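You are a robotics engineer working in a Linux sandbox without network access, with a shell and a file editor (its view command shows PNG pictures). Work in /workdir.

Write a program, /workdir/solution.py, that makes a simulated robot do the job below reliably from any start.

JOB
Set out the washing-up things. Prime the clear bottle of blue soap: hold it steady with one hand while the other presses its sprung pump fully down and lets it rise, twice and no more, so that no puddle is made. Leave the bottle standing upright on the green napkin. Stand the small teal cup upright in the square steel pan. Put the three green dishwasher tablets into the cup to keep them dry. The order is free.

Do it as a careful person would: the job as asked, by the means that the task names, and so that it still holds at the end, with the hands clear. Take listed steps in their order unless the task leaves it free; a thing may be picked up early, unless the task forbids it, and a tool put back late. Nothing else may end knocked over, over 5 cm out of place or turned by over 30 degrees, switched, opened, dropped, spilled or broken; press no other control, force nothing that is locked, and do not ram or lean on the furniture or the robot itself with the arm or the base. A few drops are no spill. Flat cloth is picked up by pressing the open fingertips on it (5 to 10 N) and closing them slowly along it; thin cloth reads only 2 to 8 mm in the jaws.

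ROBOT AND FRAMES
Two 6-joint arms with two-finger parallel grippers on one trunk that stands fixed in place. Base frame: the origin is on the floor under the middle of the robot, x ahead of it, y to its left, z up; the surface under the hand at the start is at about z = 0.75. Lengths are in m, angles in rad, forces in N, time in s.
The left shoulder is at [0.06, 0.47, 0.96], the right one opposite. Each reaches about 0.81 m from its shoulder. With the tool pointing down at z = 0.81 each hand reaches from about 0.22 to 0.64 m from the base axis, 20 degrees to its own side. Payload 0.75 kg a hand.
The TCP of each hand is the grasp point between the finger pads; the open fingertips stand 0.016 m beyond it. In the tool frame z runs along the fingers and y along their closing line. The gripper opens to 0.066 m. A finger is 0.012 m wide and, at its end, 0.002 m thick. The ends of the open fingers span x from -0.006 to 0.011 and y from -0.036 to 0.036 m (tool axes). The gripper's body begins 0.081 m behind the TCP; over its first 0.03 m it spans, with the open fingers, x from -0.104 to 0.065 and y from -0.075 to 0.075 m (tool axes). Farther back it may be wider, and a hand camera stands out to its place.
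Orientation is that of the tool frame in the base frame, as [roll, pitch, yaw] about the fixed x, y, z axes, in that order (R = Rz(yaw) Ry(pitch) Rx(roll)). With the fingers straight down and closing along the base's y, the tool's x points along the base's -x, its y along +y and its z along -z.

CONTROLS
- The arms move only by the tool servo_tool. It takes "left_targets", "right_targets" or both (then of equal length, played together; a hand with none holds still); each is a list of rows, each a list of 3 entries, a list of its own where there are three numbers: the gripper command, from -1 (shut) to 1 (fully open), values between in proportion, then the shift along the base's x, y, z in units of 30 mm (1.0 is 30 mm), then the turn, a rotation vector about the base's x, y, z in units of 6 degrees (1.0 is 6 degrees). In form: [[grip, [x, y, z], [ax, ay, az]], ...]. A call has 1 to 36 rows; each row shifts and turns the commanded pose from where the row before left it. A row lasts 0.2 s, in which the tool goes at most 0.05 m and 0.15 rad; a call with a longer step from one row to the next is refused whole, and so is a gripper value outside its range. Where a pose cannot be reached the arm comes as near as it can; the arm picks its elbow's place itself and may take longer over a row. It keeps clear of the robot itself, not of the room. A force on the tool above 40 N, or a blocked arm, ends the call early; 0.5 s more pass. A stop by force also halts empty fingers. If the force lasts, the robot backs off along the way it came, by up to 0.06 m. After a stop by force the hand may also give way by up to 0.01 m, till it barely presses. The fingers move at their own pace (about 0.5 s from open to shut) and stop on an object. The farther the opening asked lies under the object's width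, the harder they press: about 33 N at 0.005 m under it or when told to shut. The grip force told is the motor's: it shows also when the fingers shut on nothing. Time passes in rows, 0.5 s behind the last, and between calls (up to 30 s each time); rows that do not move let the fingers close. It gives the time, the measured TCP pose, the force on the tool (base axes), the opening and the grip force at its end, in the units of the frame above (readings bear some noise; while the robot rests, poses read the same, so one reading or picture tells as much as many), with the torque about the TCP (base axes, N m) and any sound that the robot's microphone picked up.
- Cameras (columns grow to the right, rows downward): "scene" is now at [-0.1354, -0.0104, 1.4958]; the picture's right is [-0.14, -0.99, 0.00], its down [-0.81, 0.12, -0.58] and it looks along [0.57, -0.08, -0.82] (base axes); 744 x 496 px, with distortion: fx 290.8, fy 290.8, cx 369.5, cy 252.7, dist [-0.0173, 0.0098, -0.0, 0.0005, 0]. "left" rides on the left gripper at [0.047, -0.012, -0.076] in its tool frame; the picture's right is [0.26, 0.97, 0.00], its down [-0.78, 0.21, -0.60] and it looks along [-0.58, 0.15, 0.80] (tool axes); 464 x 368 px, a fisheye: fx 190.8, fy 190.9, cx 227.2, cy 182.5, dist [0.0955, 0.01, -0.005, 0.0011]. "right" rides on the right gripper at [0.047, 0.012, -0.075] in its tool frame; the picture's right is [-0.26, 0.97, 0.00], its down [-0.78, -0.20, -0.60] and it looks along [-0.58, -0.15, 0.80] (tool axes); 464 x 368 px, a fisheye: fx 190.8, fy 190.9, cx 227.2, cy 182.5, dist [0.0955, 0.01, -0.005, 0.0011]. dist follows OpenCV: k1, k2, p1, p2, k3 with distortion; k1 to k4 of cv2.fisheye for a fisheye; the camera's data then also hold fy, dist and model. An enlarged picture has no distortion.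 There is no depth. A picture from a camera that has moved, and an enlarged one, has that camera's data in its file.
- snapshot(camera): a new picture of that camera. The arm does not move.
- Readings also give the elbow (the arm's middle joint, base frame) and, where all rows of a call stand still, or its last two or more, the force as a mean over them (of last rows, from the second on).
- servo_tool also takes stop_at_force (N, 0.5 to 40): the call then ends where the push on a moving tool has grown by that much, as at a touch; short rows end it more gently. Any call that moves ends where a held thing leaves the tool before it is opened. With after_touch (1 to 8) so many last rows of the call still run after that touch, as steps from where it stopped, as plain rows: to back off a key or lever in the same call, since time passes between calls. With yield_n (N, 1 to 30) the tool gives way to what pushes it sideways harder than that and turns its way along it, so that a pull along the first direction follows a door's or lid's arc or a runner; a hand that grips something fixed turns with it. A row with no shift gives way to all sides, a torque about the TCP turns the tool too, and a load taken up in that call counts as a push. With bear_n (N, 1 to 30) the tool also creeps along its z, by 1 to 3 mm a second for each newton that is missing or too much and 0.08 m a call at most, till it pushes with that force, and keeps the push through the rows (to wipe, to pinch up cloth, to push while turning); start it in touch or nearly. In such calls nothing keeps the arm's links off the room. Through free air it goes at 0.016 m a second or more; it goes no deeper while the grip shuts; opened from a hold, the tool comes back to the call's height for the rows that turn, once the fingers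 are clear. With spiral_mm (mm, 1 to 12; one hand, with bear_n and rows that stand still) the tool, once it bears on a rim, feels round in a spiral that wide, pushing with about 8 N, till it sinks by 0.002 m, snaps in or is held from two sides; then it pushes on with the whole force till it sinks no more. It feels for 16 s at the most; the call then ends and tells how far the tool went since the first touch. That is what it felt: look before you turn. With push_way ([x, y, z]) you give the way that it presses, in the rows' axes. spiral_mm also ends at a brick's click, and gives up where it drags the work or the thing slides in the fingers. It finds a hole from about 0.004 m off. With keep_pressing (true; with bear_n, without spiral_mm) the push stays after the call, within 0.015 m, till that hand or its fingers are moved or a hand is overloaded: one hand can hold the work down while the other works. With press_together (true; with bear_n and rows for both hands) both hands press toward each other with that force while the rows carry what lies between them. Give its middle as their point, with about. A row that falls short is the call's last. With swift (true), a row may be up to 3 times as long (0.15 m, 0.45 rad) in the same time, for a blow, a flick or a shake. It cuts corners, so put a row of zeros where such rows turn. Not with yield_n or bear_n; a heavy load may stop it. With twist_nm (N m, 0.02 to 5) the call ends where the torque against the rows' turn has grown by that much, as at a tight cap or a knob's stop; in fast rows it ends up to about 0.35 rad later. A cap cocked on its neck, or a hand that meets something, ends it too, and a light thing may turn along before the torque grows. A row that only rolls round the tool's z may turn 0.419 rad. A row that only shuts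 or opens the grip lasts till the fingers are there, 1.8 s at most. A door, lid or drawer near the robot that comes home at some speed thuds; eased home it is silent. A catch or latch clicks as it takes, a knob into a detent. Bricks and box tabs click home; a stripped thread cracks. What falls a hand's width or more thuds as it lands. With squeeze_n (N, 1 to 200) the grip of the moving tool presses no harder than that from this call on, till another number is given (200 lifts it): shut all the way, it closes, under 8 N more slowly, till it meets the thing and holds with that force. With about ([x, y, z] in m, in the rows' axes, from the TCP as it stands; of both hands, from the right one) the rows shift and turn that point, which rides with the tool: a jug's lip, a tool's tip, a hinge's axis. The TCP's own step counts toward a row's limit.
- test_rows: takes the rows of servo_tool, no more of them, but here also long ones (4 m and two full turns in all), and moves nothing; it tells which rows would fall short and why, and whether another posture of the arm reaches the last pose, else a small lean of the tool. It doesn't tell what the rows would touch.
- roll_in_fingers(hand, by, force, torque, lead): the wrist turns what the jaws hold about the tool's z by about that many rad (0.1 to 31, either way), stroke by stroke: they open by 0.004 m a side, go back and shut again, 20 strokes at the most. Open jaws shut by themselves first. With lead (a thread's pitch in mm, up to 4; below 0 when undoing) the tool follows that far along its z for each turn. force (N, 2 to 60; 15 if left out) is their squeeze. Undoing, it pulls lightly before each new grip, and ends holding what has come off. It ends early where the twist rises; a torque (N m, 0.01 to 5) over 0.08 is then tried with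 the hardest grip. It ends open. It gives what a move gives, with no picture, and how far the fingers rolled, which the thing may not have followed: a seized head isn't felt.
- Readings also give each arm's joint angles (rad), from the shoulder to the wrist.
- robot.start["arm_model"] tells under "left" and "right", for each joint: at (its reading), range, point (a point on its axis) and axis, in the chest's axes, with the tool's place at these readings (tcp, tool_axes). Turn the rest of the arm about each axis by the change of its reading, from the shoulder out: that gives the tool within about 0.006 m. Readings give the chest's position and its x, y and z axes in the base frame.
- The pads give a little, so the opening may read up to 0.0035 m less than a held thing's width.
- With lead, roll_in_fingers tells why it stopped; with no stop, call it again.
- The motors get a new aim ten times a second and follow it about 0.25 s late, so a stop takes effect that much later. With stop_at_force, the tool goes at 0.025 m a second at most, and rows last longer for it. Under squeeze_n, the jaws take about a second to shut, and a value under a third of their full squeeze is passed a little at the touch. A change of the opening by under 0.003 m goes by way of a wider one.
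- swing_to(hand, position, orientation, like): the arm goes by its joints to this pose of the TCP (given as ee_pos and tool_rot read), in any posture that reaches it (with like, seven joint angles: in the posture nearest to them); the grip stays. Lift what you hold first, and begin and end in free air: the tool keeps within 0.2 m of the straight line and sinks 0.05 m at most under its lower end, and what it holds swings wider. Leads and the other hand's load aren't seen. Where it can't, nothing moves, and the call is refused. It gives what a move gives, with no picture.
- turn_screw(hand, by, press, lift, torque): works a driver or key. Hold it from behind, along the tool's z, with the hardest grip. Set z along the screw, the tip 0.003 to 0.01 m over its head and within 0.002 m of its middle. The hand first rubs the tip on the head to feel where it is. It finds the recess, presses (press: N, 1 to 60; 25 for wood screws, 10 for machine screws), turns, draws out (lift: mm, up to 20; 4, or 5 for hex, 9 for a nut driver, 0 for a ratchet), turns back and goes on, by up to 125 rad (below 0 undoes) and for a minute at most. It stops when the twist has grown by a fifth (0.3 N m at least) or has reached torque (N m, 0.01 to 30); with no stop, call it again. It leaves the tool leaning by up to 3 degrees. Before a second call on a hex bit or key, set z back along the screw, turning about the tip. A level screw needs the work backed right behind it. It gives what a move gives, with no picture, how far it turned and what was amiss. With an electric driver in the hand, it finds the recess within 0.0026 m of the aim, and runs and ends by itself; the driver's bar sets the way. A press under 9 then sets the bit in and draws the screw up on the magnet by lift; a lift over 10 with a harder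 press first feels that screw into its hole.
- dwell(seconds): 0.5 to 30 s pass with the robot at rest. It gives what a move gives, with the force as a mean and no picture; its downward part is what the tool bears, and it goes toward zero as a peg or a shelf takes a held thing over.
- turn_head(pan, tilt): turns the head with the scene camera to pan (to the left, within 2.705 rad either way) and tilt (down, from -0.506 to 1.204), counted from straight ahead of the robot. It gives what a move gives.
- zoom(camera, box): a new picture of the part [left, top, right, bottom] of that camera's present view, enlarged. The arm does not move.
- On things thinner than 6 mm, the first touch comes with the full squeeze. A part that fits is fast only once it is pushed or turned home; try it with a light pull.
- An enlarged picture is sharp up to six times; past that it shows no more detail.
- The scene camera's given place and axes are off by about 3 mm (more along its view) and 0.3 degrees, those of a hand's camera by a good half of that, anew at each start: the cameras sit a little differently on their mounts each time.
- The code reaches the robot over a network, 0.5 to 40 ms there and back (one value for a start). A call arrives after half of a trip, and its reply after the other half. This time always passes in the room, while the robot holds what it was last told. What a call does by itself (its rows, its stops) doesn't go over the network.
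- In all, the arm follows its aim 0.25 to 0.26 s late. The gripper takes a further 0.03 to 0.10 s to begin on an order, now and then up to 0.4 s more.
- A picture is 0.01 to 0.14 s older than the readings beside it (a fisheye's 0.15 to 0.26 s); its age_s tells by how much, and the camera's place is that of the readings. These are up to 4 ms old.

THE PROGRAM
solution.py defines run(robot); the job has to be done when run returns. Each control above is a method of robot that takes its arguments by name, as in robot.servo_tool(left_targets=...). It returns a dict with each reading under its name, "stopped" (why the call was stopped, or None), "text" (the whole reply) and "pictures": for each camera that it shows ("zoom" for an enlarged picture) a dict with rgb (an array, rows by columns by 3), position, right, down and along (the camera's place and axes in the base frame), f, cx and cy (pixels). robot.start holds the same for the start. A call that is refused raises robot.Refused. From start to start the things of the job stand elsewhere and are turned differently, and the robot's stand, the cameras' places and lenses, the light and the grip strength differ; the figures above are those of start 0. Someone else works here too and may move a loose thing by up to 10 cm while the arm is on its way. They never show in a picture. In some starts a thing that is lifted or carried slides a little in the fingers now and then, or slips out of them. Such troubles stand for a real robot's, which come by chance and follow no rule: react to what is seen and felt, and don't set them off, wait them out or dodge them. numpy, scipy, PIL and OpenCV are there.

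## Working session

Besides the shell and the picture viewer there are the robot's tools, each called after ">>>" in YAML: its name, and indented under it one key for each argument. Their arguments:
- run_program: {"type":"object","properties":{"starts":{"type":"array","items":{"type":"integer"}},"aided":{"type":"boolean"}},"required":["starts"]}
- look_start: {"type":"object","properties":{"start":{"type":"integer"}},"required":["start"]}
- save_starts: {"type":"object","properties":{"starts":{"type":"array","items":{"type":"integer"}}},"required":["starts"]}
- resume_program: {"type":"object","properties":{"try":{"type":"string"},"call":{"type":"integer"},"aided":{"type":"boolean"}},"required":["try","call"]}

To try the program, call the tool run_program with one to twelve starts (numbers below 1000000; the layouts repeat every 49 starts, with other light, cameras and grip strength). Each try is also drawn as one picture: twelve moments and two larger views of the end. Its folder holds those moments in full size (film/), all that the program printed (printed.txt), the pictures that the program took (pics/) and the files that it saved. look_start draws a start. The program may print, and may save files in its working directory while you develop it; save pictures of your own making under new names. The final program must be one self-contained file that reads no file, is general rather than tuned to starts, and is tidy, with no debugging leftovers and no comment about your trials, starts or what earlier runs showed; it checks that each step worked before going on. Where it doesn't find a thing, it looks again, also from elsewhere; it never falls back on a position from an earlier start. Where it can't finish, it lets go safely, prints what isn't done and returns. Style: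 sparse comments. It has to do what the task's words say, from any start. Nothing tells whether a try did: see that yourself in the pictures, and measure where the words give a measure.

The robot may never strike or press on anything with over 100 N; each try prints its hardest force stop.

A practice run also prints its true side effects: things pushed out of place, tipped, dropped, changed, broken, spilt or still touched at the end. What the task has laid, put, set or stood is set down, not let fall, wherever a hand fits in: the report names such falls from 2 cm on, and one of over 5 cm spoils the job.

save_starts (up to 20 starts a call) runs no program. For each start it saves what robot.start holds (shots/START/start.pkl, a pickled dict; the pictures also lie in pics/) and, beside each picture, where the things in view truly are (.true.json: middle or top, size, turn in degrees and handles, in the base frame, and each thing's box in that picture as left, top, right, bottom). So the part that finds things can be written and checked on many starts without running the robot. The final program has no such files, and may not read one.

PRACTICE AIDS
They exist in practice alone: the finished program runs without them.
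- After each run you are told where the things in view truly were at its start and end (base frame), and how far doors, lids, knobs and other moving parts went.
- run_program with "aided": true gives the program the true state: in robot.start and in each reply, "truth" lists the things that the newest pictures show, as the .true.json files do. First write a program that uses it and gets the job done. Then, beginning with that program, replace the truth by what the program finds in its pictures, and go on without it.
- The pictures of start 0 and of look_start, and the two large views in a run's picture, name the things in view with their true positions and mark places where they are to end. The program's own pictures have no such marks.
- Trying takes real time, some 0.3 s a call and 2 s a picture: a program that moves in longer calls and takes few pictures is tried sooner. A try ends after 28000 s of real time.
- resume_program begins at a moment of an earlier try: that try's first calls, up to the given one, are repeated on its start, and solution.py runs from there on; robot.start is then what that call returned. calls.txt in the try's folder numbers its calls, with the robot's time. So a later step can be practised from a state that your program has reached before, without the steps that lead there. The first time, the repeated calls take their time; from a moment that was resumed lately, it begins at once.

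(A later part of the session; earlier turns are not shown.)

View /workdir/runs/130_start5142/film.png

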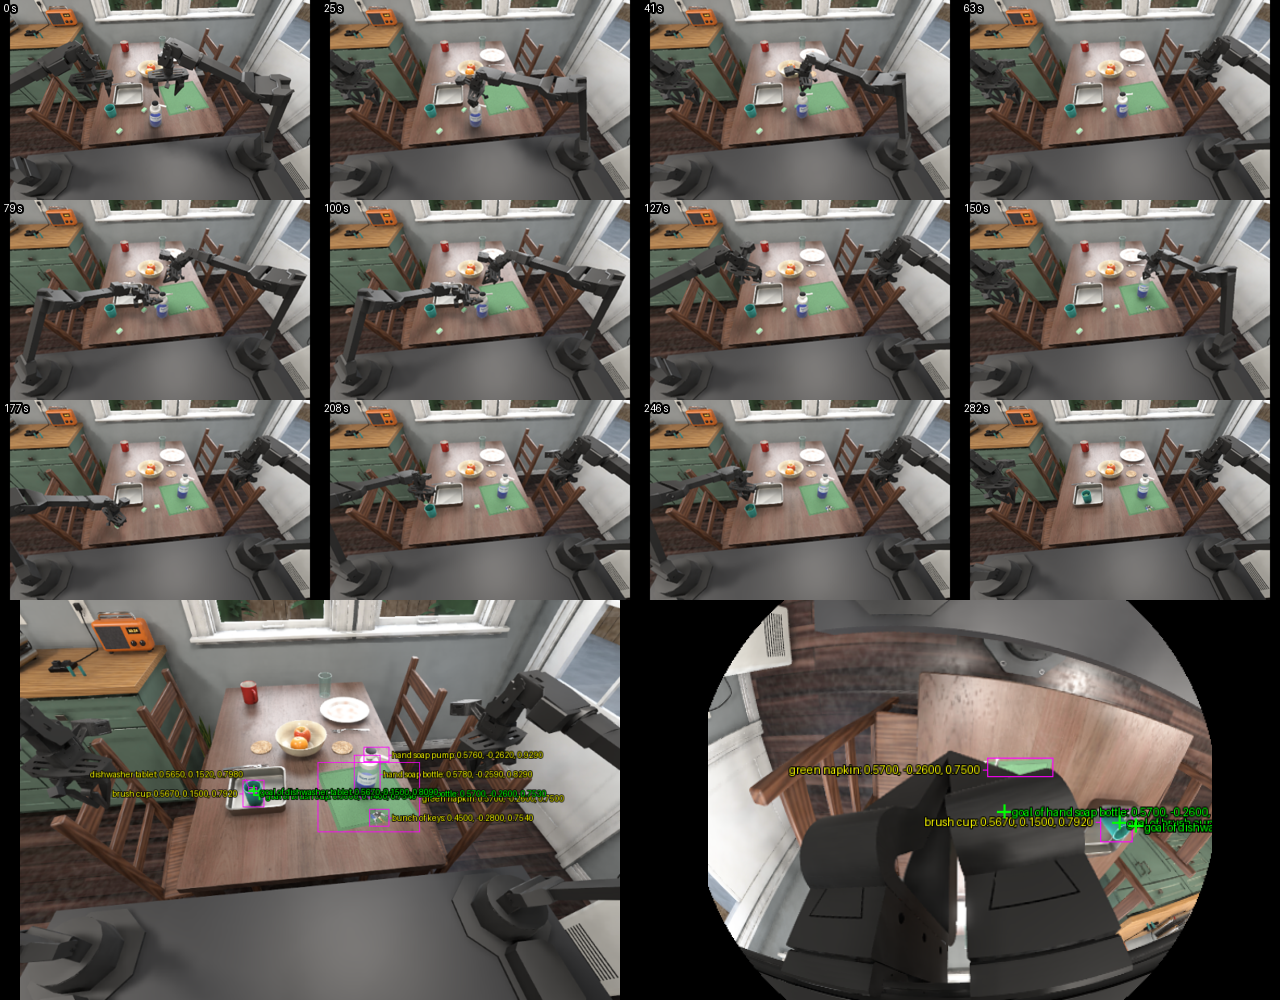

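View /workdir/runs/130_start5133/film.png

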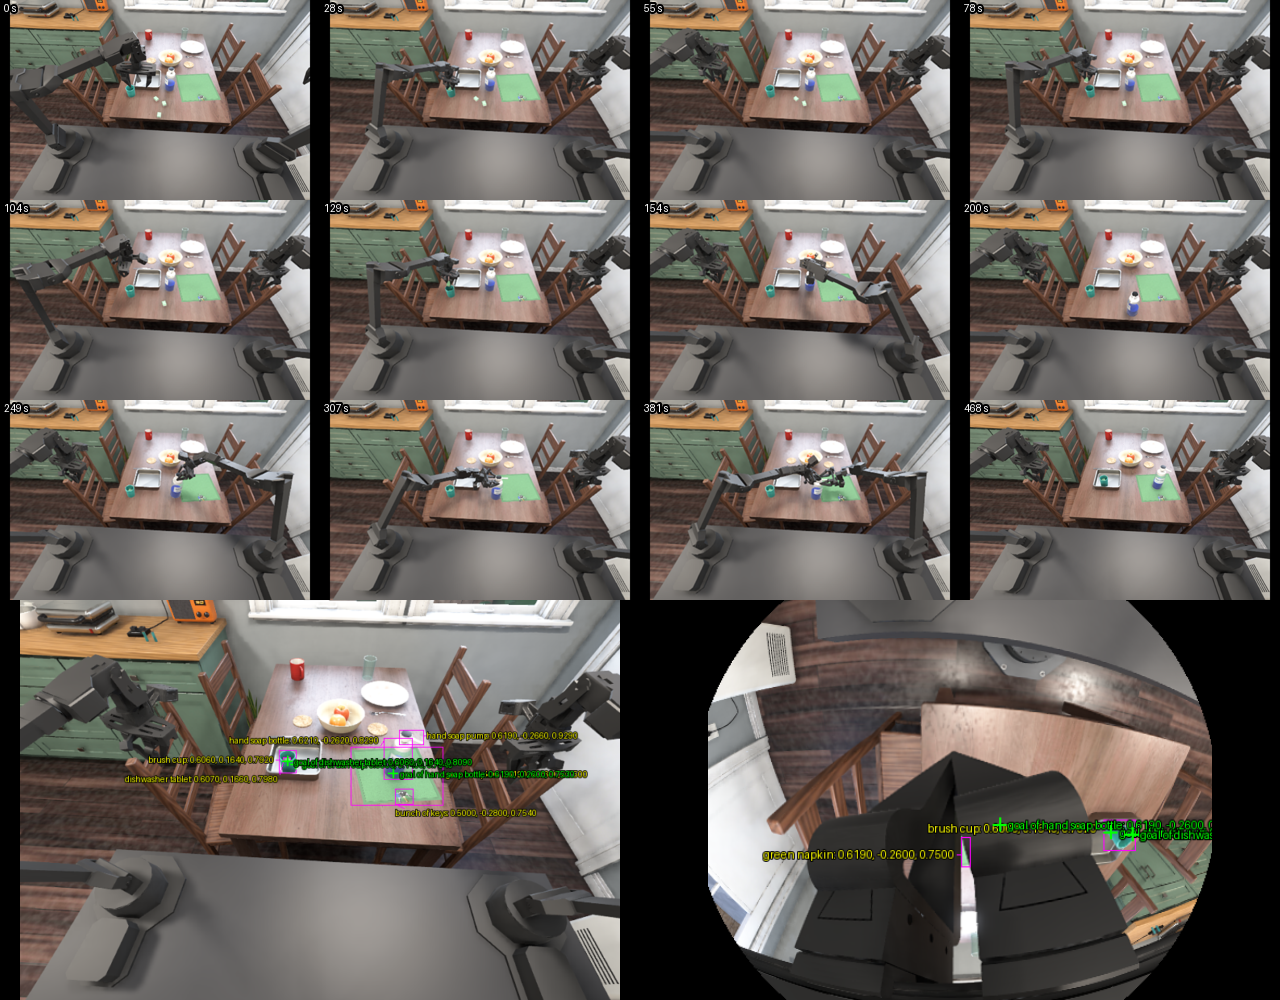

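```bash
cd /workdir && ls runs/130_start5133 && grep -n "not held" solution.py && wc -l runs/130_start5133/calls.txt && head -c 1500 runs/130_start5133/calls.txt
```

```text
calls.txt
film
film.png
pics
printed.txt
solution.py
1429:                raise Trouble("the bottle is not held")
421 runs/130_start5133/calls.txt
1 1.6 s swing_to
2 3.4 s swing_to
3 3.4 s zoom
4 3.6 s zoom
5 3.8 s zoom
6 10.8 s servo_tool
7 12.8 s swing_to
8 13.5 s servo_tool
9 13.5 s zoom
10 14.9 s servo_tool
11 14.9 s zoom
12 15.9 s servo_tool
13 15.9 s zoom
14 16.9 s servo_tool
15 16.9 s zoom
16 17.8 s servo_tool
17 18.8 s servo_tool
18 20.1 s servo_tool
19 20.8 s servo_tool
20 22.3 s swing_to
21 23.3 s swing_to
22 24.0 s servo_tool
23 24.0 s zoom
24 25.2 s servo_tool
25 25.2 s zoom
26 26.1 s servo_tool
27 26.1 s zoom
28 27.1 s servo_tool
29 27.1 s zoom
30 28.3 s servo_tool
31 33.8 s servo_tool
32 35.0 s servo_tool
33 36.1 s servo_tool
34 37.2 s servo_tool
35 38.4 s servo_tool
36 39.3 s servo_tool
37 40.0 s servo_tool
38 41.3 s servo_tool
39 42.2 s servo_tool
40 44.0 s swing_to
41 44.1 s zoom
42 47.9 s swing_to
43 47.9 s zoom
44 51.5 s swing_to
45 54.8 s servo_tool
46 56.3 s swing_to
47 57.7 s swing_to
48 58.6 s servo_tool
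49 58.7 s zoom
50 60.1 s servo_tool
51 60.1 s zoom
52 62.5 s servo_tool
53 62.5 s zoom
54 64.1 s servo_tool
55 64.2 s zoom
56 65.9 s servo_tool
57 65.9 s zoom
58 67.5 s servo_tool
59 69.0 s servo_tool
60 72.7 s servo_tool
61 74.4 s servo_tool
62 75.8 s swing_to
63 77.1 s swing_to
64 77.8 s servo_tool
65 77.8 s zoom
66 78.8 s servo_tool
67 78.8 s zoom
68 80.0 s servo_tool
69 80.0 s zoom
70 81.2 s servo_tool
71 81.2 s zoom
72 82.2 s servo_tool
73 82.2 s zoom
74 83.4 s servo_tool
75 84.3 s servo_tool
76 85.3 s servo_tool
77 86.6 s servo_tool
78 87.5 s servo_tool
79 89.3 s swing_to
80 89.3 s zoom
81 9
```

```bash
cd /workdir && sed -n 1290,1595p solution.py
```

```text
    def check_hold(self, arm, kind):
        if not self.holds(arm, kind):
            raise Trouble(f"{kind.name} is not in the fingers")

    def take(self, grip, thing, kind):
        arm = self.arms[grip.side]
        arm.jaws(grip.width)
        seen = self.home_in(grip, thing, kind)
        arm.jaws(0.0)
        self.check_hold(arm, kind)
        self.not_set_down.add(kind.name)
        return seen

    def hover(self, grip, place, lift, kind):
        arm = self.arms[grip.side]
        arm.go(*grip.stage(place, lift * UP), step=0.015, within=0.005)
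        self.check_hold(arm, kind)

    def slip(self, grip):
        """How far the fingertips are off their place on the bottle, in its axes; nan if the camera does not find it."""
        arm = self.arms[grip.side]
        tip, axes = arm.p + arm.R @ TIP, arm.R @ grip.R.T
        view = arm.look(tip - 0.025 * UP, 0.09)
        for swing, sway in LEANS:
            leaning = turn(swing * arm.R[:, 1] + sway * np.cross(arm.R[:, 1], UP)) @ axes
            yaw = bearing(leaning[:, 0])
            held = np.array([*(tip - leaning @ grip.offset), *turn_of(leaning @ about(2, -yaw))[:2], yaw])
            seen = locate(view, bottle_shape, held, BOTTLE.sigma, 0.03)
            if seen is not None:
                return (tip - seen[:3]) @ frame(seen) - grip.offset
        return np.full(3, np.nan)

    def lower(self, grip, place, kind):
        """Bring a thing down to its place. If it slips out first, the fingers go no lower."""
        arm = self.arms[grip.side]
        slip = self.slip(grip)[2] if kind is BOTTLE else np.nan
        if np.isfinite(slip):  # by the measured height, as a push could work the pump or ruck the napkin
            p, R = grip.pose(place, (slip + SAG) * UP)
            if arm.p[2] > p[2] + 0.006:
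                arm.move(p + 0.006 * UP, R, step=0.01)
            arm.sink(p[2])
        elif not arm.empty:
            arm.move(*grip.pose(place, 0.008 * UP), step=0.01)
            if not arm.empty:
                arm.press(2, 2.6)

    def unhook(self, grip):
        """The bottle's head can stay caught on one open finger: go that way and down until it stands free."""
        arm = self.arms[grip.side]
        for _ in range(8):
            slip = self.slip(grip)
            aside = slip @ grip.R[:, 1]
            if not abs(aside) > 0.006:
                return
            arm.move(arm.p - aside * arm.R[:, 1] - np.clip(slip[2] + 0.003, -0.002, 0.003) * UP, step=0.006)

    def free_bottle(self, grip, place):
        """Let go and rise; the jaws then feel whether the bottle has come along. Gives its place."""
        arm = self.arms[grip.side]
        for _ in range(5):
            arm.jaws(OPEN)
            self.unhook(grip)
            place = place + pose(at_height(arm.p - grip.pose(place)[0], 0))
            arm.rise(0.008)
            arm.go(*grip.stage(place, grip.way[1]), step=0.015, within=0.008)
            if arm.jaws(0.0) < 0.01:
                return place
            self.lower(grip, place, BOTTLE)
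        raise Trouble("the bottle stays in the fingers")

    def set_down(self, grip, place, kind):
        arm = self.arms[grip.side]
        self.lower(grip, place, kind)
        if not arm.empty:
            self.not_set_down.discard(kind.name)
        if kind is BOTTLE:
            place = self.free_bottle(grip, place)
        else:
            arm.jaws(grip.width)
            arm.rise(0.008)
        self.withdraw(grip, place)

    def carry(self, plan, kind, review=None):
        """Take a thing along its places; review may choose another goal from above the planned one."""
        grip, start, goal = plan.grip, plan.places[0], plan.places[-1]
        error = self.take(grip, start, kind) - start
        if kind in (BOTTLE, CUP) and norm(error[:2]) > 0.015:
            self.check_place(start, kind, 0.015)
        try:
            for place in plan.places:
                self.hover(grip, place + error, plan.lift, kind)
                if kind is BOTTLE and self.slip(grip)[2] > 0.008 and self.layout.space(place, start) > BOTTLE_RADIUS:
                    goal = place  # to be taken anew from here
                    break
            if review and (other := review(grip, goal)) is not None:
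                goal = other
                self.hover(grip, goal + error, plan.lift, kind)
        except Trouble:
            arm = self.arms[grip.side]
            if not arm.empty:  # however badly it is held, put it back
                arm.move(*grip.stage(start + error, plan.lift * UP), step=0.015)
                self.set_down(grip, start + error, kind)
            raise
        self.set_down(grip, goal + error, kind)

    def follow_pan(self, grip, goal):
        layout, pan = self.layout, find_pan(self.scene())
        if pan is None or norm(pan[:2] - layout.pan[:2]) < 0.01:
            return None
        layout.pan = pan
        options = ranked((cost + grip.cost(layout, place, 0.01, layout.cup), place)
                         for cost, place in pan_places(layout) if abs(wrap(place[5] - goal[5])) < 0.8)
        if not options:
            raise Trouble("the pan has been moved")
        return options[0][1]

    # Priming

    def pump(self, holder, bottle):
        """The bottle's pose as the holding hand sees it, with the depth of the pump as a seventh number."""
        view = holder.look(bottle[:3], 0.08)
        sigma = [0.005, 0.005, 0.005, 0.03, 0.03, 1e-4, 0.01]
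        fits = [fit(view, bottle_shape, [*bottle[:6], down], sigma, (14, 8, 4, 2)) for down in (0, STROKE / 2, STROKE)]
        seen, quality = max(fits, key=lambda result: result[1])
        if quality < 0.5:
            raise Trouble("the pump is not in sight")
        return seen

    def steady(self, hold):
        """Bear on the bottle; see that both fingertips are on its shoulder and that it has kept its place."""
        holder = self.arms[hold.side]
        holder.jaws(hold.width)
        bottle = self.home_in(hold, self.layout.bottle, BOTTLE)
        holder.press(10, keep_pressing=True)
        bottle = self.pump(holder, bottle)
        for side in (-0.5, 0.5):
            x, y, z = (holder.p + holder.R @ (TIP + [0, side * holder.width, 0]) - bottle[:3]) @ frame(bottle)
            if np.hypot(x, y) > BOTTLE_RADIUS or abs(z - hold.offset[2]) > 0.003:
                raise Trouble("the bottle is not held")
        self.check_place(self.layout.bottle, BOTTLE, 0.007)
        return bottle

    def prime(self, hold, push):
        holder, presser = self.arms[hold.side], self.arms[push.side]
        presser.jaws(0.0)
        held = self.steady(hold)
        top = held[6]
        bottle = self.home_in(push, self.layout.bottle, BOTTLE)
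        while True:
            self.presses += 1
            for force in (17, 22, 27):
                presser.press(force, keep_pressing=True)
                held = self.pump(holder, held)
                if held[6] - top > STROKE - 0.001:
                    break
            if held[6] - top < 0.7 * STROKE:
                self.presses -= 1
                raise Trouble("the pump did not go down")
            presser.rise(STROKE + 0.015)
            held = self.pump(holder, held)
            if held[6] - top > 0.003:
                raise Trouble("the pump did not rise")
            if self.presses == 2:
                break
            bottle = self.spot(presser, bottle, BOTTLE, 0.012)
            presser.go(*push.pose(bottle), step=0.008)
        self.withdraw(push, bottle)
        self.travel(presser, REST[push.side])
        holder.rise(0.01)
        self.withdraw(hold, held)

    # Tablets

    def fetch(self, grip, tablet, drop):
        seen = self.take(grip, tablet, tablet_kind(tablet))
        self.layout.tablets = [other for other in self.layout.tablets if other is not tablet]
        p, R = grip.pose(tablet)
        self.tablet_grip, self.rig.left.load = grip, (box_shape(tablet_size(tablet), None, tablet)[0].points - p) @ R
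        self.hover(grip, seen, 0.06, TAB)
        self.deliver(drop)

    def deliver(self, drop):
        """Release the tablet inside the cup; the jaws open only a little, as wider ones would wedge there."""
        arm = self.rig.left
        cup = self.home_in(drop, self.layout.cup, CUP)
        self.check_hold(arm, TAB)
        for _ in range(3):
            arm.jaws(arm.width + 0.0055)
            arm.jaws(0.006)
            if not self.holds(arm, TAB):
                break
            arm.rise(0.006)
        else:
            raise Trouble("the tablet stays in the fingers")
        self.tablet_grip = arm.load = None
        self.stowed += 1
        self.withdraw(drop, cup)

    def lay_down(self):
        grip, layout = self.tablet_grip, self.layout
        options = ranked((cost + grip.cost(layout, place, 0.01), place)
                         for cost, place in halfway_places(layout, None, TABLET_RELAY, 0.05))
        if not options:
            raise Trouble("there is no room for the tablet")
        place = options[0][1]
        self.approach(grip, place)
        self.set_down(grip, place + pose(0.012 * UP), TAB)
        self.tablet_grip = self.rig.left.load = None

    # Choosing the next step; a thing that has slipped out is taken up anew, even if it fell on its place

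    def bottle_to_do(self):
        layout = self.layout
        if layout.bottle is None or layout.napkin is None:
            return False
        return self.presses < 2 or layout.on_napkin(layout.bottle) < 0.075 or BOTTLE.name in self.not_set_down

    def bottle_step(self):
        layout = self.layout
        if not self.bottle_to_do():
            return None
        if self.presses < 2 and layout.ready_to_prime():
            _, hold, push = plan_priming(layout)
            if hold:
                return partial(self.prime, hold, push)
        plan = plan_bottle(layout, priming_places(layout) if self.presses < 2 else napkin_places(layout))
        return plan and partial(self.carry, plan, BOTTLE)

    def bottle_relay(self):
        """Where one grip cannot bring the bottle to its place, it first goes where it is easier to take."""
        layout = self.layout
        if not self.bottle_to_do() or not self.tries_left[self.bottle_step]:
            return None
        places = [(cost, place) for cost, place in halfway_places(layout, layout.bottle, BOTTLE_RELAY, 0.06)
                  if norm(place[:2] - layout.bottle[:2]) > 0.025]
        for reach in (EASY_REACH, LOADED_REACH, REACH):
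            if plan := plan_bottle(layout, places, reach):
                return partial(self.carry, plan, BOTTLE)
        return None

    def tablet_step(self):
        layout, drop = self.layout, None
        if layout.cup is not None:
            _, drop = next(dropping_grips(layout, DROP_DEPTHS[min(self.stowed, 2)]), (None, None))
        if not drop:
            return None
        if self.tablet_grip:
            return partial(self.deliver, drop)
        options = ranked((cost, grip, tablet) for tablet in layout.tablets
                         for cost, grip in islice(tablet_grips(layout, tablet, ["left"], (0, 2)), 1))
        if options:
            return partial(self.fetch, *options[0][1:], drop)
        for off_middle, tablet in product((0.0, 0.22), layout.tablets):
            places = halfway_places(layout, tablet, at_height(TABLET_RELAY, tablet[2]), 0.05)
            grips = tablet_grips(layout, tablet, self.arms, range(4), off_middle)
            plan = plan_carry(layout, tablet, grips, places, over_the_pan)
            if plan:
                return partial(self.carry, plan, tablet_kind(tablet))
        return None

    def cup_step(self):
        layout, cup = self.layout, self.layout.cup
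        if cup is None or layout.pan is None or (layout.in_pan(cup) and CUP.name not in self.not_set_down):
            return None
        plan = plan_carry(layout, cup, cup_grips(layout), pan_places(layout), over_the_pan)
        return plan and partial(self.carry, plan, CUP, self.follow_pan)

    def next_step(self):
        for choose in [self.tablet_step] if self.tablet_grip else self.tries_left:
            step = self.tries_left[choose] and choose()
            if step:
                self.tries_left[choose] -= 1
                return step
        return self.tablet_grip and self.lay_down

    def undone(self):
        layout = self.layout
        stands = layout.bottle is not None and layout.on_napkin(layout.bottle) > 0.05
        checks = {f"the pump was pressed {self.presses} of 2 times": self.presses == 2,
                  "the bottle does not stand on the napkin": stands,
                  f"{self.stowed} of 3 tablets are in the cup": self.stowed == 3,
                  "the cup does not stand in the pan": layout.cup is not None and layout.in_pan(layout.cup)}
        lost = [f"{name} was not found" for name in self.missing()]
        return [text for text, done in checks.items() if not done] + lost

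    def run(self):
        for attempt in range(50):
            try:
                self.clear_hands()
                if attempt == 0:
                    for arm in self.arms.values():
                        arm.find_mount()
                self.survey()
                step = self.next_step()
                if not step:
                    break
                step()
            except Trouble as trouble:
                print(f"Looking again: {trouble}.")
        undone = self.undone()
        print("Not done: " + "; ".join(undone) + "." if undone else "Done.")


def run(robot):
    Job(robot).run()
```

>>> run_program:
  starts: [5143,5144,5145,5146,5147,5148,5149,5150,5151,5152,5153,5154]

```text
start 5143: the program ran to its end; ended at 305 s after 287 calls; force stops 0; side effects: none; picture: runs/131_start5143/film.png
truly, at the start (base frame, m): hand soap bottle middle [0.466, 0.033, 0.828], turned -99.0 degrees; hand soap pump middle [0.462, 0.034, 0.928], slid to -0.0 (shut 0.0, open 0.013); green napkin middle [0.57, -0.21, 0.75], its own corners [[0.697, -0.041, 0.75], [0.4, -0.083, 0.75], [0.442, -0.379, 0.75], [0.739, -0.338, 0.75]], 100% lying open; brush cup middle [0.45, 0.3, 0.788], turned 180.0 degrees; cakepan top [0.6, 0.19, 0.754], turned -180.0 degrees; dishwasher tablet middle [0.447, 0.173, 0.758], turned 115.0 degrees; dishwasher tablet middle [0.325, 0.1, 0.758], turned -71.0 degrees; dishwasher tablet middle [0.353, 0.038, 0.758], turned -108.0 degrees
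truly, at the end (base frame, m): hand soap bottle middle [0.591, -0.246, 0.829], turned 101.0 degrees; hand soap pump middle [0.595, -0.246, 0.929], slid to -0.0 (shut 0.0, open 0.013); green napkin middle [0.57, -0.21, 0.75], its own corners [[0.697, -0.041, 0.75], [0.4, -0.083, 0.75], [0.442, -0.379, 0.75], [0.739, -0.338, 0.75]], 100% lying open; brush cup middle [0.558, 0.211, 0.792], turned -177.0 degrees; cakepan top [0.601, 0.192, 0.754], turned 180.0 degrees; dishwasher tablet middle [0.557, 0.211, 0.782], turned -36.0 degrees; dishwasher tablet middle [0.558, 0.213, 0.766], turned -33.0 degrees; dishwasher tablet middle [0.562, 0.212, 0.798], turned -39.0 degrees; bunch of keys middle [0.45, -0.23, 0.754], turned -150.0 degrees
truly, parts that move: hand soap pump slides from 0 (shut) to 13 (open) mm: -0 at the start, -0 to 13 on the way, -0 at the end
Done.

start 5144: the program ran to its end; ended at 278 s after 271 calls; force stops 0; side effects: none; picture: runs/131_start5144/film.png
truly, at the start (base frame, m): hand soap bottle middle [0.521, 0.025, 0.828], turned -9.0 degrees; hand soap pump middle [0.52, 0.021, 0.928], slid to -0.0 (shut 0.0, open 0.013); green napkin middle [0.57, -0.21, 0.75], its own corners [[0.697, -0.041, 0.75], [0.4, -0.083, 0.75], [0.442, -0.379, 0.75], [0.739, -0.338, 0.75]], 100% lying open; brush cup middle [0.45, 0.3, 0.788], turned 180.0 degrees; cakepan top [0.6, 0.19, 0.754], turned -180.0 degrees; dishwasher tablet middle [0.418, 0.184, 0.758], turned -114.0 degrees; dishwasher tablet middle [0.394, -0.009, 0.758], turned 116.0 degrees; dishwasher tablet middle [0.347, 0.062, 0.758], turned 99.0 degrees; bunch of keys middle [0.45, -0.23, 0.754], turned -150.0 degrees; cake pan middle [0.6, 0.19, 0.772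], turned -180.0 degrees
truly, at the end (base frame, m): hand soap bottle middle [0.57, -0.209, 0.829], turned -9.0 degrees; hand soap pump middle [0.569, -0.213, 0.929], slid to -0.0 (shut 0.0, open 0.013); green napkin middle [0.57, -0.21, 0.75], its own corners [[0.697, -0.041, 0.75], [0.4, -0.083, 0.75], [0.442, -0.379, 0.75], [0.739, -0.338, 0.75]], 100% lying open; brush cup middle [0.557, 0.217, 0.792], turned -175.0 degrees; cakepan top [0.6, 0.19, 0.754], turned 180.0 degrees; dishwasher tablet middle [0.559, 0.216, 0.766], turned 170.0 degrees; dishwasher tablet middle [0.556, 0.218, 0.798], turned 175.0 degrees; dishwasher tablet middle [0.559, 0.22, 0.782], turned 171.0 degrees; bunch of keys middle [0.45, -0.23, 0.754], turned -150.0 degrees
truly, parts that move: hand soap pump slides from 0 (shut) to 13 (open) mm: -0 at the start, -0 to 13 on the way, -0 at the end
Looking again: the tablet is not where it was.
Done.

start 5145: the program ran to its end; ended at 247 s after 236 calls; force stops 0; side effects: none; picture: runs/131_start5145/film.png
truly, at the start (base frame, m): hand soap bottle middle [0.389, -0.027, 0.828], turned 178.0 degrees; hand soap pump middle [0.389, -0.023, 0.928], slid to -0.0 (shut 0.0, open 0.013); green napkin middle [0.52, -0.26, 0.75], its own corners [[0.647, -0.091, 0.75], [0.35, -0.133, 0.75], [0.392, -0.429, 0.75], [0.689, -0.388, 0.75]], 100% lying open; brush cup middle [0.4, 0.25, 0.788], turned 180.0 degrees; cakepan top [0.55, 0.14, 0.754], turned -180.0 degrees; dishwasher tablet middle [0.396, 0.129, 0.758], turned -81.0 degrees; dishwasher tablet middle [0.312, 0.131, 0.758], turned -93.0 degrees; dishwasher tablet middle [0.299, 0.016, 0.758], turned -5.0 degrees; bunch of keys middle [0.4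, -0.28, 0.754], turned -150.0 degrees; cake pan middle [0.55, 0.14, 0.772], turned -180.0 degrees
truly, at the end (base frame, m): hand soap bottle middle [0.52, -0.254, 0.829], turned 89.0 degrees; hand soap pump middle [0.524, -0.254, 0.929], slid to -0.0 (shut 0.0, open 0.013); green napkin middle [0.52, -0.26, 0.75], its own corners [[0.647, -0.091, 0.75], [0.35, -0.133, 0.75], [0.392, -0.429, 0.75], [0.689, -0.388, 0.75]], 100% lying open; brush cup middle [0.507, 0.166, 0.792], turned 171.0 degrees; cakepan top [0.55, 0.14, 0.754], turned -180.0 degrees; dishwasher tablet middle [0.51, 0.162, 0.798], turned -47.0 degrees; dishwasher tablet middle [0.506, 0.167, 0.766], turned -50.0 degrees; dishwasher tablet middle [0.506, 0.168, 0.782], turned -50.0 degrees; bunch of keys middle [0.4, -0.28, 0.754], turned -150.0 degrees
truly, parts that move: hand soap pump slides from 0 (shut) to 13 (open) mm: -0 at the start, -0 to 13 on the way, -0 at the end
Done.

start 5146: the program ran to its end; ended at 285 s after 271 calls; force stops 0; side effects: none; picture: runs/131_start5146/film.png
truly, at the start (base frame, m): hand soap bottle middle [0.515, -0.031, 0.828], turned -162.0 degrees; hand soap pump middle [0.514, -0.027, 0.928], slid to -0.0 (shut 0.0, open 0.013); green napkin middle [0.52, -0.26, 0.75], its own corners [[0.647, -0.091, 0.75], [0.35, -0.133, 0.75], [0.392, -0.43, 0.75], [0.689, -0.388, 0.75]], 100% lying open; brush cup middle [0.4, 0.25, 0.788], turned 180.0 degrees; cakepan top [0.55, 0.14, 0.754], turned 180.0 degrees; dishwasher tablet middle [0.285, 0.128, 0.758], turned -102.0 degrees; dishwasher tablet middle [0.314, 0.054, 0.758], turned -68.0 degrees; dishwasher tablet middle [0.399, 0.086, 0.758], turned 147.0 degrees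; bunch of keys middle [0.4, -0.28, 0.754], turned -150.0 degrees; cake pan middle [0.55, 0.14, 0.772], turned 180.0 degrees
truly, at the end (base frame, m): hand soap bottle middle [0.524, -0.269, 0.829], turned 89.0 degrees; hand soap pump middle [0.528, -0.269, 0.929], slid to -0.0 (shut 0.0, open 0.013); green napkin middle [0.519, -0.26, 0.75], its own corners [[0.647, -0.091, 0.75], [0.35, -0.133, 0.75], [0.392, -0.429, 0.75], [0.689, -0.388, 0.75]], 100% lying open; brush cup middle [0.52, 0.156, 0.792], turned 174.0 degrees; cakepan top [0.55, 0.14, 0.754], turned 180.0 degrees; dishwasher tablet middle [0.518, 0.155, 0.782], turned -55.0 degrees; dishwasher tablet middle [0.519, 0.154, 0.766], turned -54.0 degrees; dishwasher tablet middle [0.521, 0.152, 0.798], turned 139.0 degrees; bunch of keys middle [0.4, -0.28, 0.754], turned -150.0 degrees
truly, parts that move: hand soap pump slides from 0 (shut) to 13 (open) mm: -0 at the start, -0 to 13 on the way, -0 at the end
Done.

start 5147: the program ran to its end; ended at 255 s after 254 calls; force stops 0; side effects: none; picture: runs/131_start5147/film.png
truly, at the start (base frame, m): hand soap bottle middle [0.385, -0.018, 0.828], turned 156.0 degrees; hand soap pump middle [0.387, -0.014, 0.928], slid to -0.0 (shut 0.0, open 0.013); green napkin middle [0.52, -0.26, 0.75], its own corners [[0.647, -0.091, 0.75], [0.35, -0.133, 0.75], [0.392, -0.429, 0.75], [0.689, -0.388, 0.75]], 100% lying open; brush cup middle [0.4, 0.25, 0.788], turned 180.0 degrees; cakepan top [0.55, 0.14, 0.754], turned -180.0 degrees; dishwasher tablet middle [0.26, 0.149, 0.758], turned 44.0 degrees; dishwasher tablet middle [0.283, 0.063, 0.758], turned 88.0 degrees; dishwasher tablet middle [0.416, 0.104, 0.758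], turned -82.0 degrees; cake pan middle [0.55, 0.14, 0.772], turned -180.0 degrees; bunch of keys middle [0.4, -0.28, 0.754], turned -150.0 degrees
truly, at the end (base frame, m): hand soap bottle middle [0.523, -0.264, 0.829], turned 89.0 degrees; hand soap pump middle [0.527, -0.264, 0.929], slid to -0.0 (shut 0.0, open 0.013); green napkin middle [0.52, -0.26, 0.75], its own corners [[0.648, -0.091, 0.75], [0.352, -0.134, 0.75], [0.392, -0.429, 0.75], [0.689, -0.388, 0.75]], 100% lying open; brush cup middle [0.512, 0.163, 0.792], turned 179.0 degrees; cakepan top [0.553, 0.139, 0.754], turned 179.0 degrees; dishwasher tablet middle [0.512, 0.16, 0.782], turned 149.0 degrees; dishwasher tablet middle [0.515, 0.165, 0.766], turned 136.0 degrees; dishwasher tablet middle [0.516, 0.16, 0.798], turned -40.0 degrees; bunch of keys middle [0.4, -0.28, 0.754], turned -150.0 degrees
truly, parts that move: hand soap pump slides from 0 (shut) to 13 (open) mm: -0 at the start, -0 to 13 on the way, -0 at the end
Done.

start 5148: the program ran to its end; ended at 290 s after 278 calls; force stops 0; side effects: none; picture: runs/131_start5148/film.png
truly, at the start (base frame, m): hand soap bottle middle [0.375, -0.015, 0.828], turned 168.0 degrees; hand soap pump middle [0.376, -0.011, 0.928], slid to -0.0 (shut 0.0, open 0.013); green napkin middle [0.52, -0.26, 0.75], its own corners [[0.647, -0.091, 0.75], [0.35, -0.133, 0.75], [0.392, -0.429, 0.75], [0.689, -0.388, 0.75]], 100% lying open; brush cup middle [0.4, 0.25, 0.788], turned 180.0 degrees; cakepan top [0.55, 0.14, 0.754], turned -180.0 degrees; dishwasher tablet middle [0.289, 0.13, 0.758], turned 31.0 degrees; dishwasher tablet middle [0.294, 0.032, 0.758], turned -157.0 degrees; dishwasher tablet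 middle [0.502, -0.029, 0.758], turned -138.0 degrees; bunch of keys middle [0.4, -0.28, 0.754], turned -150.0 degrees; cake pan middle [0.55, 0.14, 0.772], turned -180.0 degrees
truly, at the end (base frame, m): hand soap bottle middle [0.525, -0.258, 0.829], turned 91.0 degrees; hand soap pump middle [0.529, -0.258, 0.929], slid to -0.0 (shut 0.0, open 0.013); green napkin middle [0.52, -0.26, 0.75], its own corners [[0.647, -0.091, 0.75], [0.35, -0.133, 0.75], [0.392, -0.429, 0.75], [0.689, -0.388, 0.75]], 100% lying open; brush cup middle [0.517, 0.158, 0.792], turned 176.0 degrees; dishwasher tablet middle [0.518, 0.156, 0.766], turned -52.0 degrees; dishwasher tablet middle [0.52, 0.157, 0.782], turned 134.0 degrees; dishwasher tablet middle [0.52, 0.155, 0.798], turned 128.0 degrees; bunch of keys middle [0.4, -0.28, 0.754], turned -150.0 degrees
truly, parts that move: hand soap pump slides from 0 (shut) to 13 (open) mm: -0 at the start, -0 to 13 on the way, -0 at the end
Done.

start 5149: the program ran to its end; ended at 290 s after 287 calls; force stops 0; side effects: none; picture: runs/131_start5149/film.png
truly, at the start (base frame, m): hand soap bottle middle [0.47, -0.032, 0.828], turned -51.0 degrees; hand soap pump middle [0.467, -0.035, 0.928], slid to -0.0 (shut 0.0, open 0.013); green napkin middle [0.52, -0.26, 0.75], its own corners [[0.647, -0.091, 0.75], [0.35, -0.133, 0.75], [0.392, -0.429, 0.75], [0.689, -0.388, 0.75]], 100% lying open; brush cup middle [0.4, 0.25, 0.788], turned 180.0 degrees; cakepan top [0.55, 0.14, 0.754], turned -180.0 degrees; dishwasher tablet middle [0.415, 0.129, 0.758], turned -77.0 degrees; dishwasher tablet middle [0.248, 0.19, 0.758], turned -55.0 degrees; dishwasher tablet middle [0.354, -0.022, 0.758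], turned 134.0 degrees; cake pan middle [0.55, 0.14, 0.772], turned -180.0 degrees; bunch of keys middle [0.4, -0.28, 0.754], turned -150.0 degrees
truly, at the end (base frame, m): hand soap bottle middle [0.523, -0.266, 0.829], turned 13.0 degrees; hand soap pump middle [0.524, -0.27, 0.929], slid to -0.0 (shut 0.0, open 0.013); green napkin middle [0.52, -0.26, 0.75], its own corners [[0.647, -0.091, 0.75], [0.35, -0.133, 0.75], [0.392, -0.429, 0.75], [0.689, -0.388, 0.75]], 100% lying open; brush cup middle [0.524, 0.161, 0.792], turned -178.0 degrees; cakepan top [0.55, 0.14, 0.754], turned 180.0 degrees; dishwasher tablet middle [0.528, 0.16, 0.798], turned -28.0 degrees; dishwasher tablet middle [0.525, 0.16, 0.766], turned -34.0 degrees; dishwasher tablet middle [0.523, 0.162, 0.782], turned 154.0 degrees; bunch of keys middle [0.4, -0.28, 0.754], turned -150.0 degrees
truly, parts that move: hand soap pump slides from 0 (shut) to 13 (open) mm: -0 at the start, -0 to 13 on the way, -0 at the end
Done.

start 5150: the program ran to its end; ended at 254 s after 244 calls; force stops 0; side effects: none; picture: runs/131_start5150/film.png
truly, at the start (base frame, m): hand soap bottle middle [0.399, 0.015, 0.828], turned -96.0 degrees; hand soap pump middle [0.395, 0.015, 0.928], slid to -0.0 (shut 0.0, open 0.013); green napkin middle [0.52, -0.21, 0.75], its own corners [[0.647, -0.041, 0.75], [0.35, -0.083, 0.75], [0.392, -0.379, 0.75], [0.689, -0.338, 0.75]], 100% lying open; brush cup middle [0.4, 0.3, 0.788], turned 180.0 degrees; cakepan top [0.55, 0.19, 0.754], turned -180.0 degrees; dishwasher tablet middle [0.279, 0.187, 0.758], turned 17.0 degrees; dishwasher tablet middle [0.29, 0.023, 0.758], turned 107.0 degrees; dishwasher tablet middle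 [0.413, 0.09, 0.758], turned -170.0 degrees; bunch of keys middle [0.4, -0.23, 0.754], turned -150.0 degrees
truly, at the end (base frame, m): hand soap bottle middle [0.516, -0.211, 0.829], turned 12.0 degrees; hand soap pump middle [0.516, -0.215, 0.929], slid to -0.0 (shut 0.0, open 0.013); green napkin middle [0.52, -0.21, 0.75], its own corners [[0.647, -0.041, 0.75], [0.35, -0.083, 0.75], [0.392, -0.379, 0.75], [0.689, -0.338, 0.75]], 100% lying open; brush cup middle [0.53, 0.194, 0.792], turned 174.0 degrees; cakepan top [0.55, 0.19, 0.754], turned -180.0 degrees; dishwasher tablet middle [0.529, 0.193, 0.782], turned -38.0 degrees; dishwasher tablet middle [0.53, 0.194, 0.766], turned 152.0 degrees; dishwasher tablet middle [0.535, 0.192, 0.798], turned -39.0 degrees; bunch of keys middle [0.4, -0.23, 0.754], turned -150.0 degrees
truly, parts that move: hand soap pump slides from 0 (shut) to 13 (open) mm: -0 at the start, -0 to 13 on the way, -0 at the end
Done.

start 5151: the program ran to its end; ended at 368 s after 323 calls; force stops 0; side effects: none; picture: runs/131_start5151/film.png
truly, at the start (base frame, m): hand soap bottle middle [0.425, 0.062, 0.828], turned 179.0 degrees; hand soap pump middle [0.425, 0.066, 0.928], slid to -0.0 (shut 0.0, open 0.013); green napkin middle [0.57, -0.21, 0.75], its own corners [[0.697, -0.041, 0.75], [0.4, -0.083, 0.75], [0.442, -0.38, 0.75], [0.739, -0.338, 0.75]], 100% lying open; brush cup middle [0.45, 0.3, 0.788], turned 180.0 degrees; cakepan top [0.6, 0.19, 0.754], turned 180.0 degrees; dishwasher tablet middle [0.358, 0.191, 0.758], turned 137.0 degrees; dishwasher tablet middle [0.341, 0.091, 0.758], turned -57.0 degrees; dishwasher tablet middle [0.565, 0.052, 0.758], turned -157.0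 degrees; bunch of keys middle [0.45, -0.23, 0.754], turned -150.0 degrees
truly, at the end (base frame, m): hand soap bottle middle [0.57, -0.215, 0.829], turned 109.0 degrees; hand soap pump middle [0.574, -0.213, 0.929], slid to -0.0 (shut 0.0, open 0.013); green napkin middle [0.569, -0.21, 0.75], its own corners [[0.696, -0.041, 0.75], [0.401, -0.087, 0.75], [0.442, -0.379, 0.75], [0.738, -0.337, 0.75]], 100% lying open; brush cup middle [0.56, 0.215, 0.792], turned 178.0 degrees; cakepan top [0.6, 0.19, 0.754], turned 180.0 degrees; dishwasher tablet middle [0.561, 0.214, 0.766], turned 161.0 degrees; dishwasher tablet middle [0.561, 0.214, 0.782], turned -18.0 degrees; dishwasher tablet middle [0.56, 0.217, 0.798], turned 159.0 degrees; bunch of keys middle [0.45, -0.23, 0.754], turned -150.0 degrees
truly, parts that move: hand soap pump slides from 0 (shut) to 13 (open) mm: -0 at the start, -0 to 13 on the way, -0 at the end
Done.

start 5152: the program ran to its end; ended at 278 s after 267 calls; force stops 0; side effects: none; picture: runs/131_start5152/film.png
truly, at the start (base frame, m): hand soap bottle middle [0.483, -0.078, 0.828], turned -4.0 degrees; hand soap pump middle [0.483, -0.082, 0.928], slid to -0.0 (shut 0.0, open 0.013); green napkin middle [0.519, -0.31, 0.75], its own corners [[0.647, -0.141, 0.75], [0.35, -0.183, 0.75], [0.392, -0.48, 0.75], [0.689, -0.438, 0.75]], 100% lying open; brush cup middle [0.4, 0.2, 0.788], turned 180.0 degrees; cakepan top [0.55, 0.09, 0.754], turned 180.0 degrees; dishwasher tablet middle [0.305, 0.084, 0.758], turned -133.0 degrees; dishwasher tablet middle [0.415, 0.028, 0.758], turned 96.0 degrees; dishwasher tablet middle [0.365, -0.047, 0.758], turned -116.0 degrees; bunch of keys middle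 [0.4, -0.33, 0.754], turned -150.0 degrees; cake pan middle [0.55, 0.09, 0.772], turned 180.0 degrees
truly, at the end (base frame, m): hand soap bottle middle [0.512, -0.303, 0.829], turned 10.0 degrees; hand soap pump middle [0.513, -0.307, 0.929], slid to -0.0 (shut 0.0, open 0.013); green napkin middle [0.519, -0.31, 0.75], its own corners [[0.647, -0.141, 0.75], [0.35, -0.183, 0.75], [0.392, -0.479, 0.75], [0.689, -0.438, 0.75]], 100% lying open; brush cup middle [0.51, 0.121, 0.792], turned 175.0 degrees; cakepan top [0.55, 0.09, 0.754], turned 180.0 degrees; dishwasher tablet middle [0.51, 0.122, 0.766], turned -41.0 degrees; dishwasher tablet middle [0.511, 0.121, 0.798], turned 143.0 degrees; dishwasher tablet middle [0.51, 0.118, 0.782], turned 144.0 degrees; bunch of keys middle [0.4, -0.33, 0.754], turned -150.0 degrees
truly, parts that move: hand soap pump slides from 0 (shut) to 13 (open) mm: -0 at the start, -0 to 13 on the way, -0 at the end
Done.

start 5153: the program ran to its end; ended at 290 s after 286 calls; force stops 0; side effects: none; picture: runs/131_start5153/film.png
truly, at the start (base frame, m): hand soap bottle middle [0.487, -0.03, 0.828], turned 36.0 degrees; hand soap pump middle [0.489, -0.033, 0.928], slid to -0.0 (shut 0.0, open 0.013); green napkin middle [0.52, -0.26, 0.75], its own corners [[0.647, -0.091, 0.75], [0.35, -0.133, 0.75], [0.392, -0.429, 0.75], [0.689, -0.388, 0.75]], 100% lying open; brush cup middle [0.4, 0.25, 0.788], turned 180.0 degrees; cakepan top [0.55, 0.14, 0.754], turned -180.0 degrees; dishwasher tablet middle [0.408, 0.12, 0.758], turned 76.0 degrees; dishwasher tablet middle [0.365, 0.03, 0.758], turned 171.0 degrees; dishwasher tablet middle [0.357, -0.02, 0.758], turned 148.0 degrees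; bunch of keys middle [0.4, -0.28, 0.754], turned -150.0 degrees
truly, at the end (base frame, m): hand soap bottle middle [0.519, -0.267, 0.829], turned 11.0 degrees; hand soap pump middle [0.52, -0.271, 0.929], slid to -0.0 (shut 0.0, open 0.013); green napkin middle [0.519, -0.26, 0.75], its own corners [[0.642, -0.09, 0.75], [0.351, -0.133, 0.75], [0.393, -0.429, 0.75], [0.689, -0.385, 0.75]], 100% lying open; brush cup middle [0.509, 0.166, 0.792], turned 171.0 degrees; cakepan top [0.55, 0.14, 0.754], turned 180.0 degrees; dishwasher tablet middle [0.505, 0.166, 0.798], turned 109.0 degrees; dishwasher tablet middle [0.51, 0.167, 0.766], turned -47.0 degrees; dishwasher tablet middle [0.51, 0.167, 0.782], turned 135.0 degrees; bunch of keys middle [0.4, -0.28, 0.754], turned -150.0 degrees
truly, parts that move: hand soap pump slides from 0 (shut) to 13 (open) mm: -0 at the start, -0 to 13 on the way, -0 at the end
Done.

start 5154: the program ran to its end; ended at 291 s after 280 calls; force stops 0; side effects: none; picture: runs/131_start5154/film.png
truly, at the start (base frame, m): hand soap bottle middle [0.461, -0.039, 0.828], turned -84.0 degrees; hand soap pump middle [0.457, -0.04, 0.928], slid to -0.0 (shut 0.0, open 0.013); green napkin middle [0.57, -0.26, 0.75], its own corners [[0.697, -0.091, 0.75], [0.4, -0.133, 0.75], [0.442, -0.43, 0.75], [0.739, -0.388, 0.75]], 100% lying open; brush cup middle [0.45, 0.25, 0.788], turned 180.0 degrees; cakepan top [0.6, 0.14, 0.754], turned 180.0 degrees; dishwasher tablet middle [0.434, 0.141, 0.758], turned 46.0 degrees; dishwasher tablet middle [0.346, -0.038, 0.758], turned -76.0 degrees; dishwasher tablet middle [0.38, 0.052, 0.758], turned 163.0 degrees; bunch of keys middle [0.45, -0.28,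 0.754], turned -150.0 degrees
truly, at the end (base frame, m): hand soap bottle middle [0.573, -0.257, 0.829], turned -11.0 degrees; hand soap pump middle [0.572, -0.261, 0.929], slid to -0.0 (shut 0.0, open 0.013); green napkin middle [0.569, -0.26, 0.75], its own corners [[0.697, -0.091, 0.75], [0.4, -0.133, 0.75], [0.442, -0.43, 0.75], [0.739, -0.388, 0.75]], 100% lying open; brush cup middle [0.57, 0.162, 0.792], turned -149.0 degrees; cakepan top [0.6, 0.14, 0.754], turned 180.0 degrees; dishwasher tablet middle [0.568, 0.159, 0.766], turned 169.0 degrees; dishwasher tablet middle [0.574, 0.164, 0.798], turned 15.0 degrees; dishwasher tablet middle [0.567, 0.162, 0.782], turned -9.0 degrees; bunch of keys middle [0.45, -0.28, 0.754], turned -150.0 degrees
truly, parts that move: hand soap pump slides from 0 (shut) to 13 (open) mm: -0 at the start, -0 to 13 on the way, -0 at the end
Done.
```

View /workdir/runs/131_start5148/film.png

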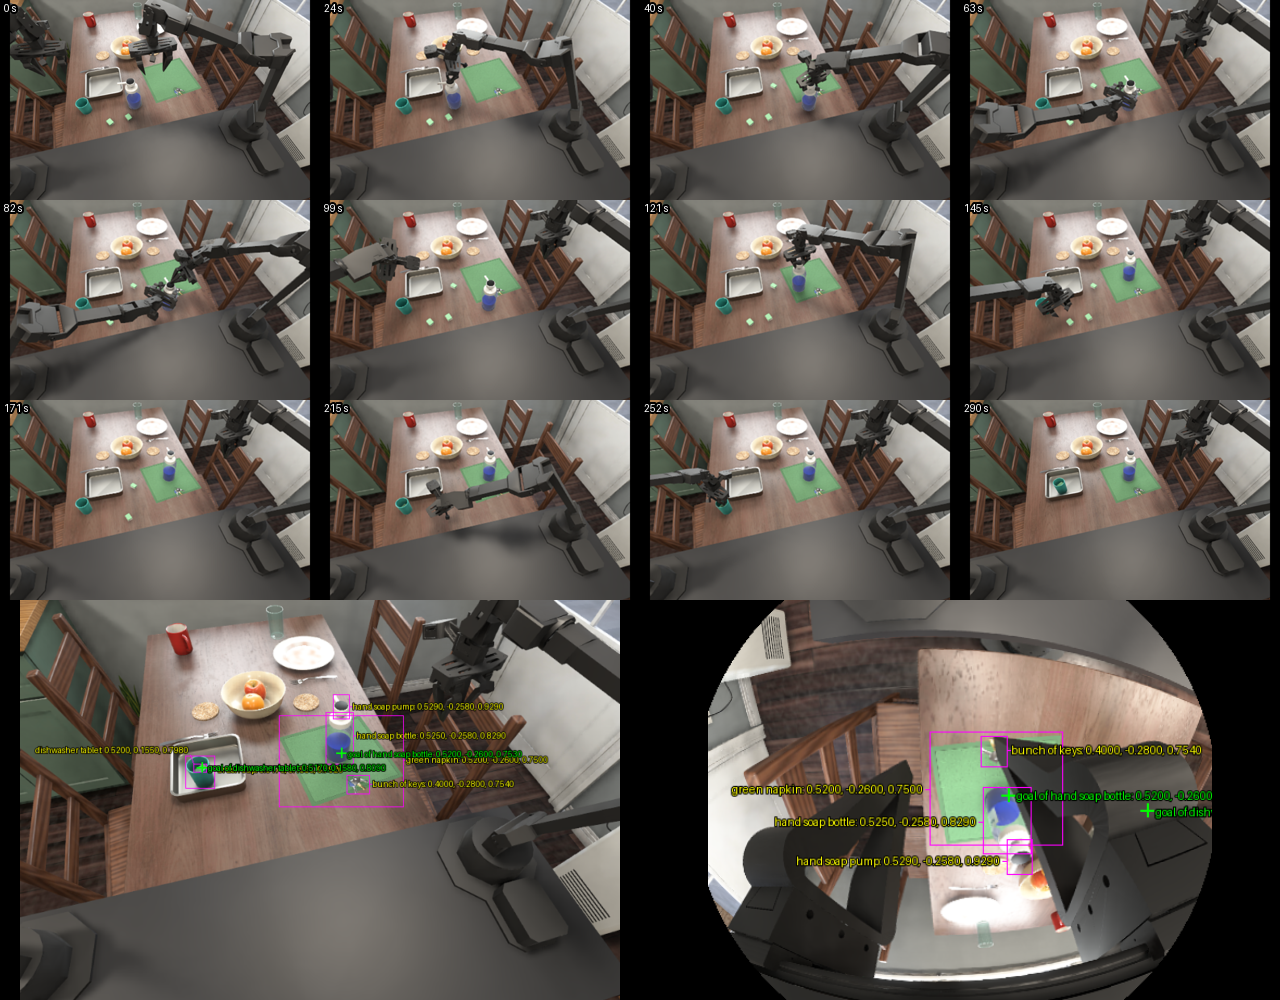

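>>> run_program:
  starts: [5155]

```text
start 5155: the program ran to its end; ended at 274 s after 272 calls; force stops 0; side effects: none; picture: runs/132_start5155/film.png
truly, at the start (base frame, m): hand soap bottle middle [0.476, -0.089, 0.828], turned 19.0 degrees; hand soap pump middle [0.477, -0.093, 0.928], slid to -0.0 (shut 0.0, open 0.013); green napkin middle [0.569, -0.31, 0.75], its own corners [[0.697, -0.141, 0.75], [0.4, -0.183, 0.75], [0.442, -0.48, 0.75], [0.739, -0.438, 0.75]], 100% lying open; brush cup middle [0.45, 0.2, 0.788], turned 180.0 degrees; cakepan top [0.6, 0.09, 0.754], turned 180.0 degrees; dishwasher tablet middle [0.354, 0.078, 0.758], turned 8.0 degrees; dishwasher tablet middle [0.313, 0.139, 0.758], turned 85.0 degrees; dishwasher tablet middle [0.377, 0.006, 0.758], turned 148.0 degrees; bunch of keys middle [0.45, -0.33, 0.754], turned -150.0 degrees
truly, at the end (base frame, m): hand soap bottle middle [0.575, -0.311, 0.829], turned -12.0 degrees; hand soap pump middle [0.574, -0.315, 0.929], slid to -0.0 (shut 0.0, open 0.013); green napkin middle [0.569, -0.311, 0.75], its own corners [[0.696, -0.141, 0.75], [0.401, -0.183, 0.75], [0.442, -0.48, 0.75], [0.739, -0.438, 0.75]], 100% lying open; brush cup middle [0.558, 0.12, 0.792], turned 140.0 degrees; cakepan top [0.6, 0.09, 0.754], turned 180.0 degrees; dishwasher tablet middle [0.558, 0.122, 0.782], turned 117.0 degrees; dishwasher tablet middle [0.56, 0.121, 0.766], turned 103.0 degrees; dishwasher tablet middle [0.554, 0.12, 0.798], turned -37.0 degrees; bunch of keys middle [0.45, -0.33, 0.754], turned -150.0 degrees
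truly, parts that move: hand soap pump slides from 0 (shut) to 13 (open) mm: -0 at the start, -0 to 13 on the way, -0 at the end
Looking again: the cup is not in the fingers.
Done.
```

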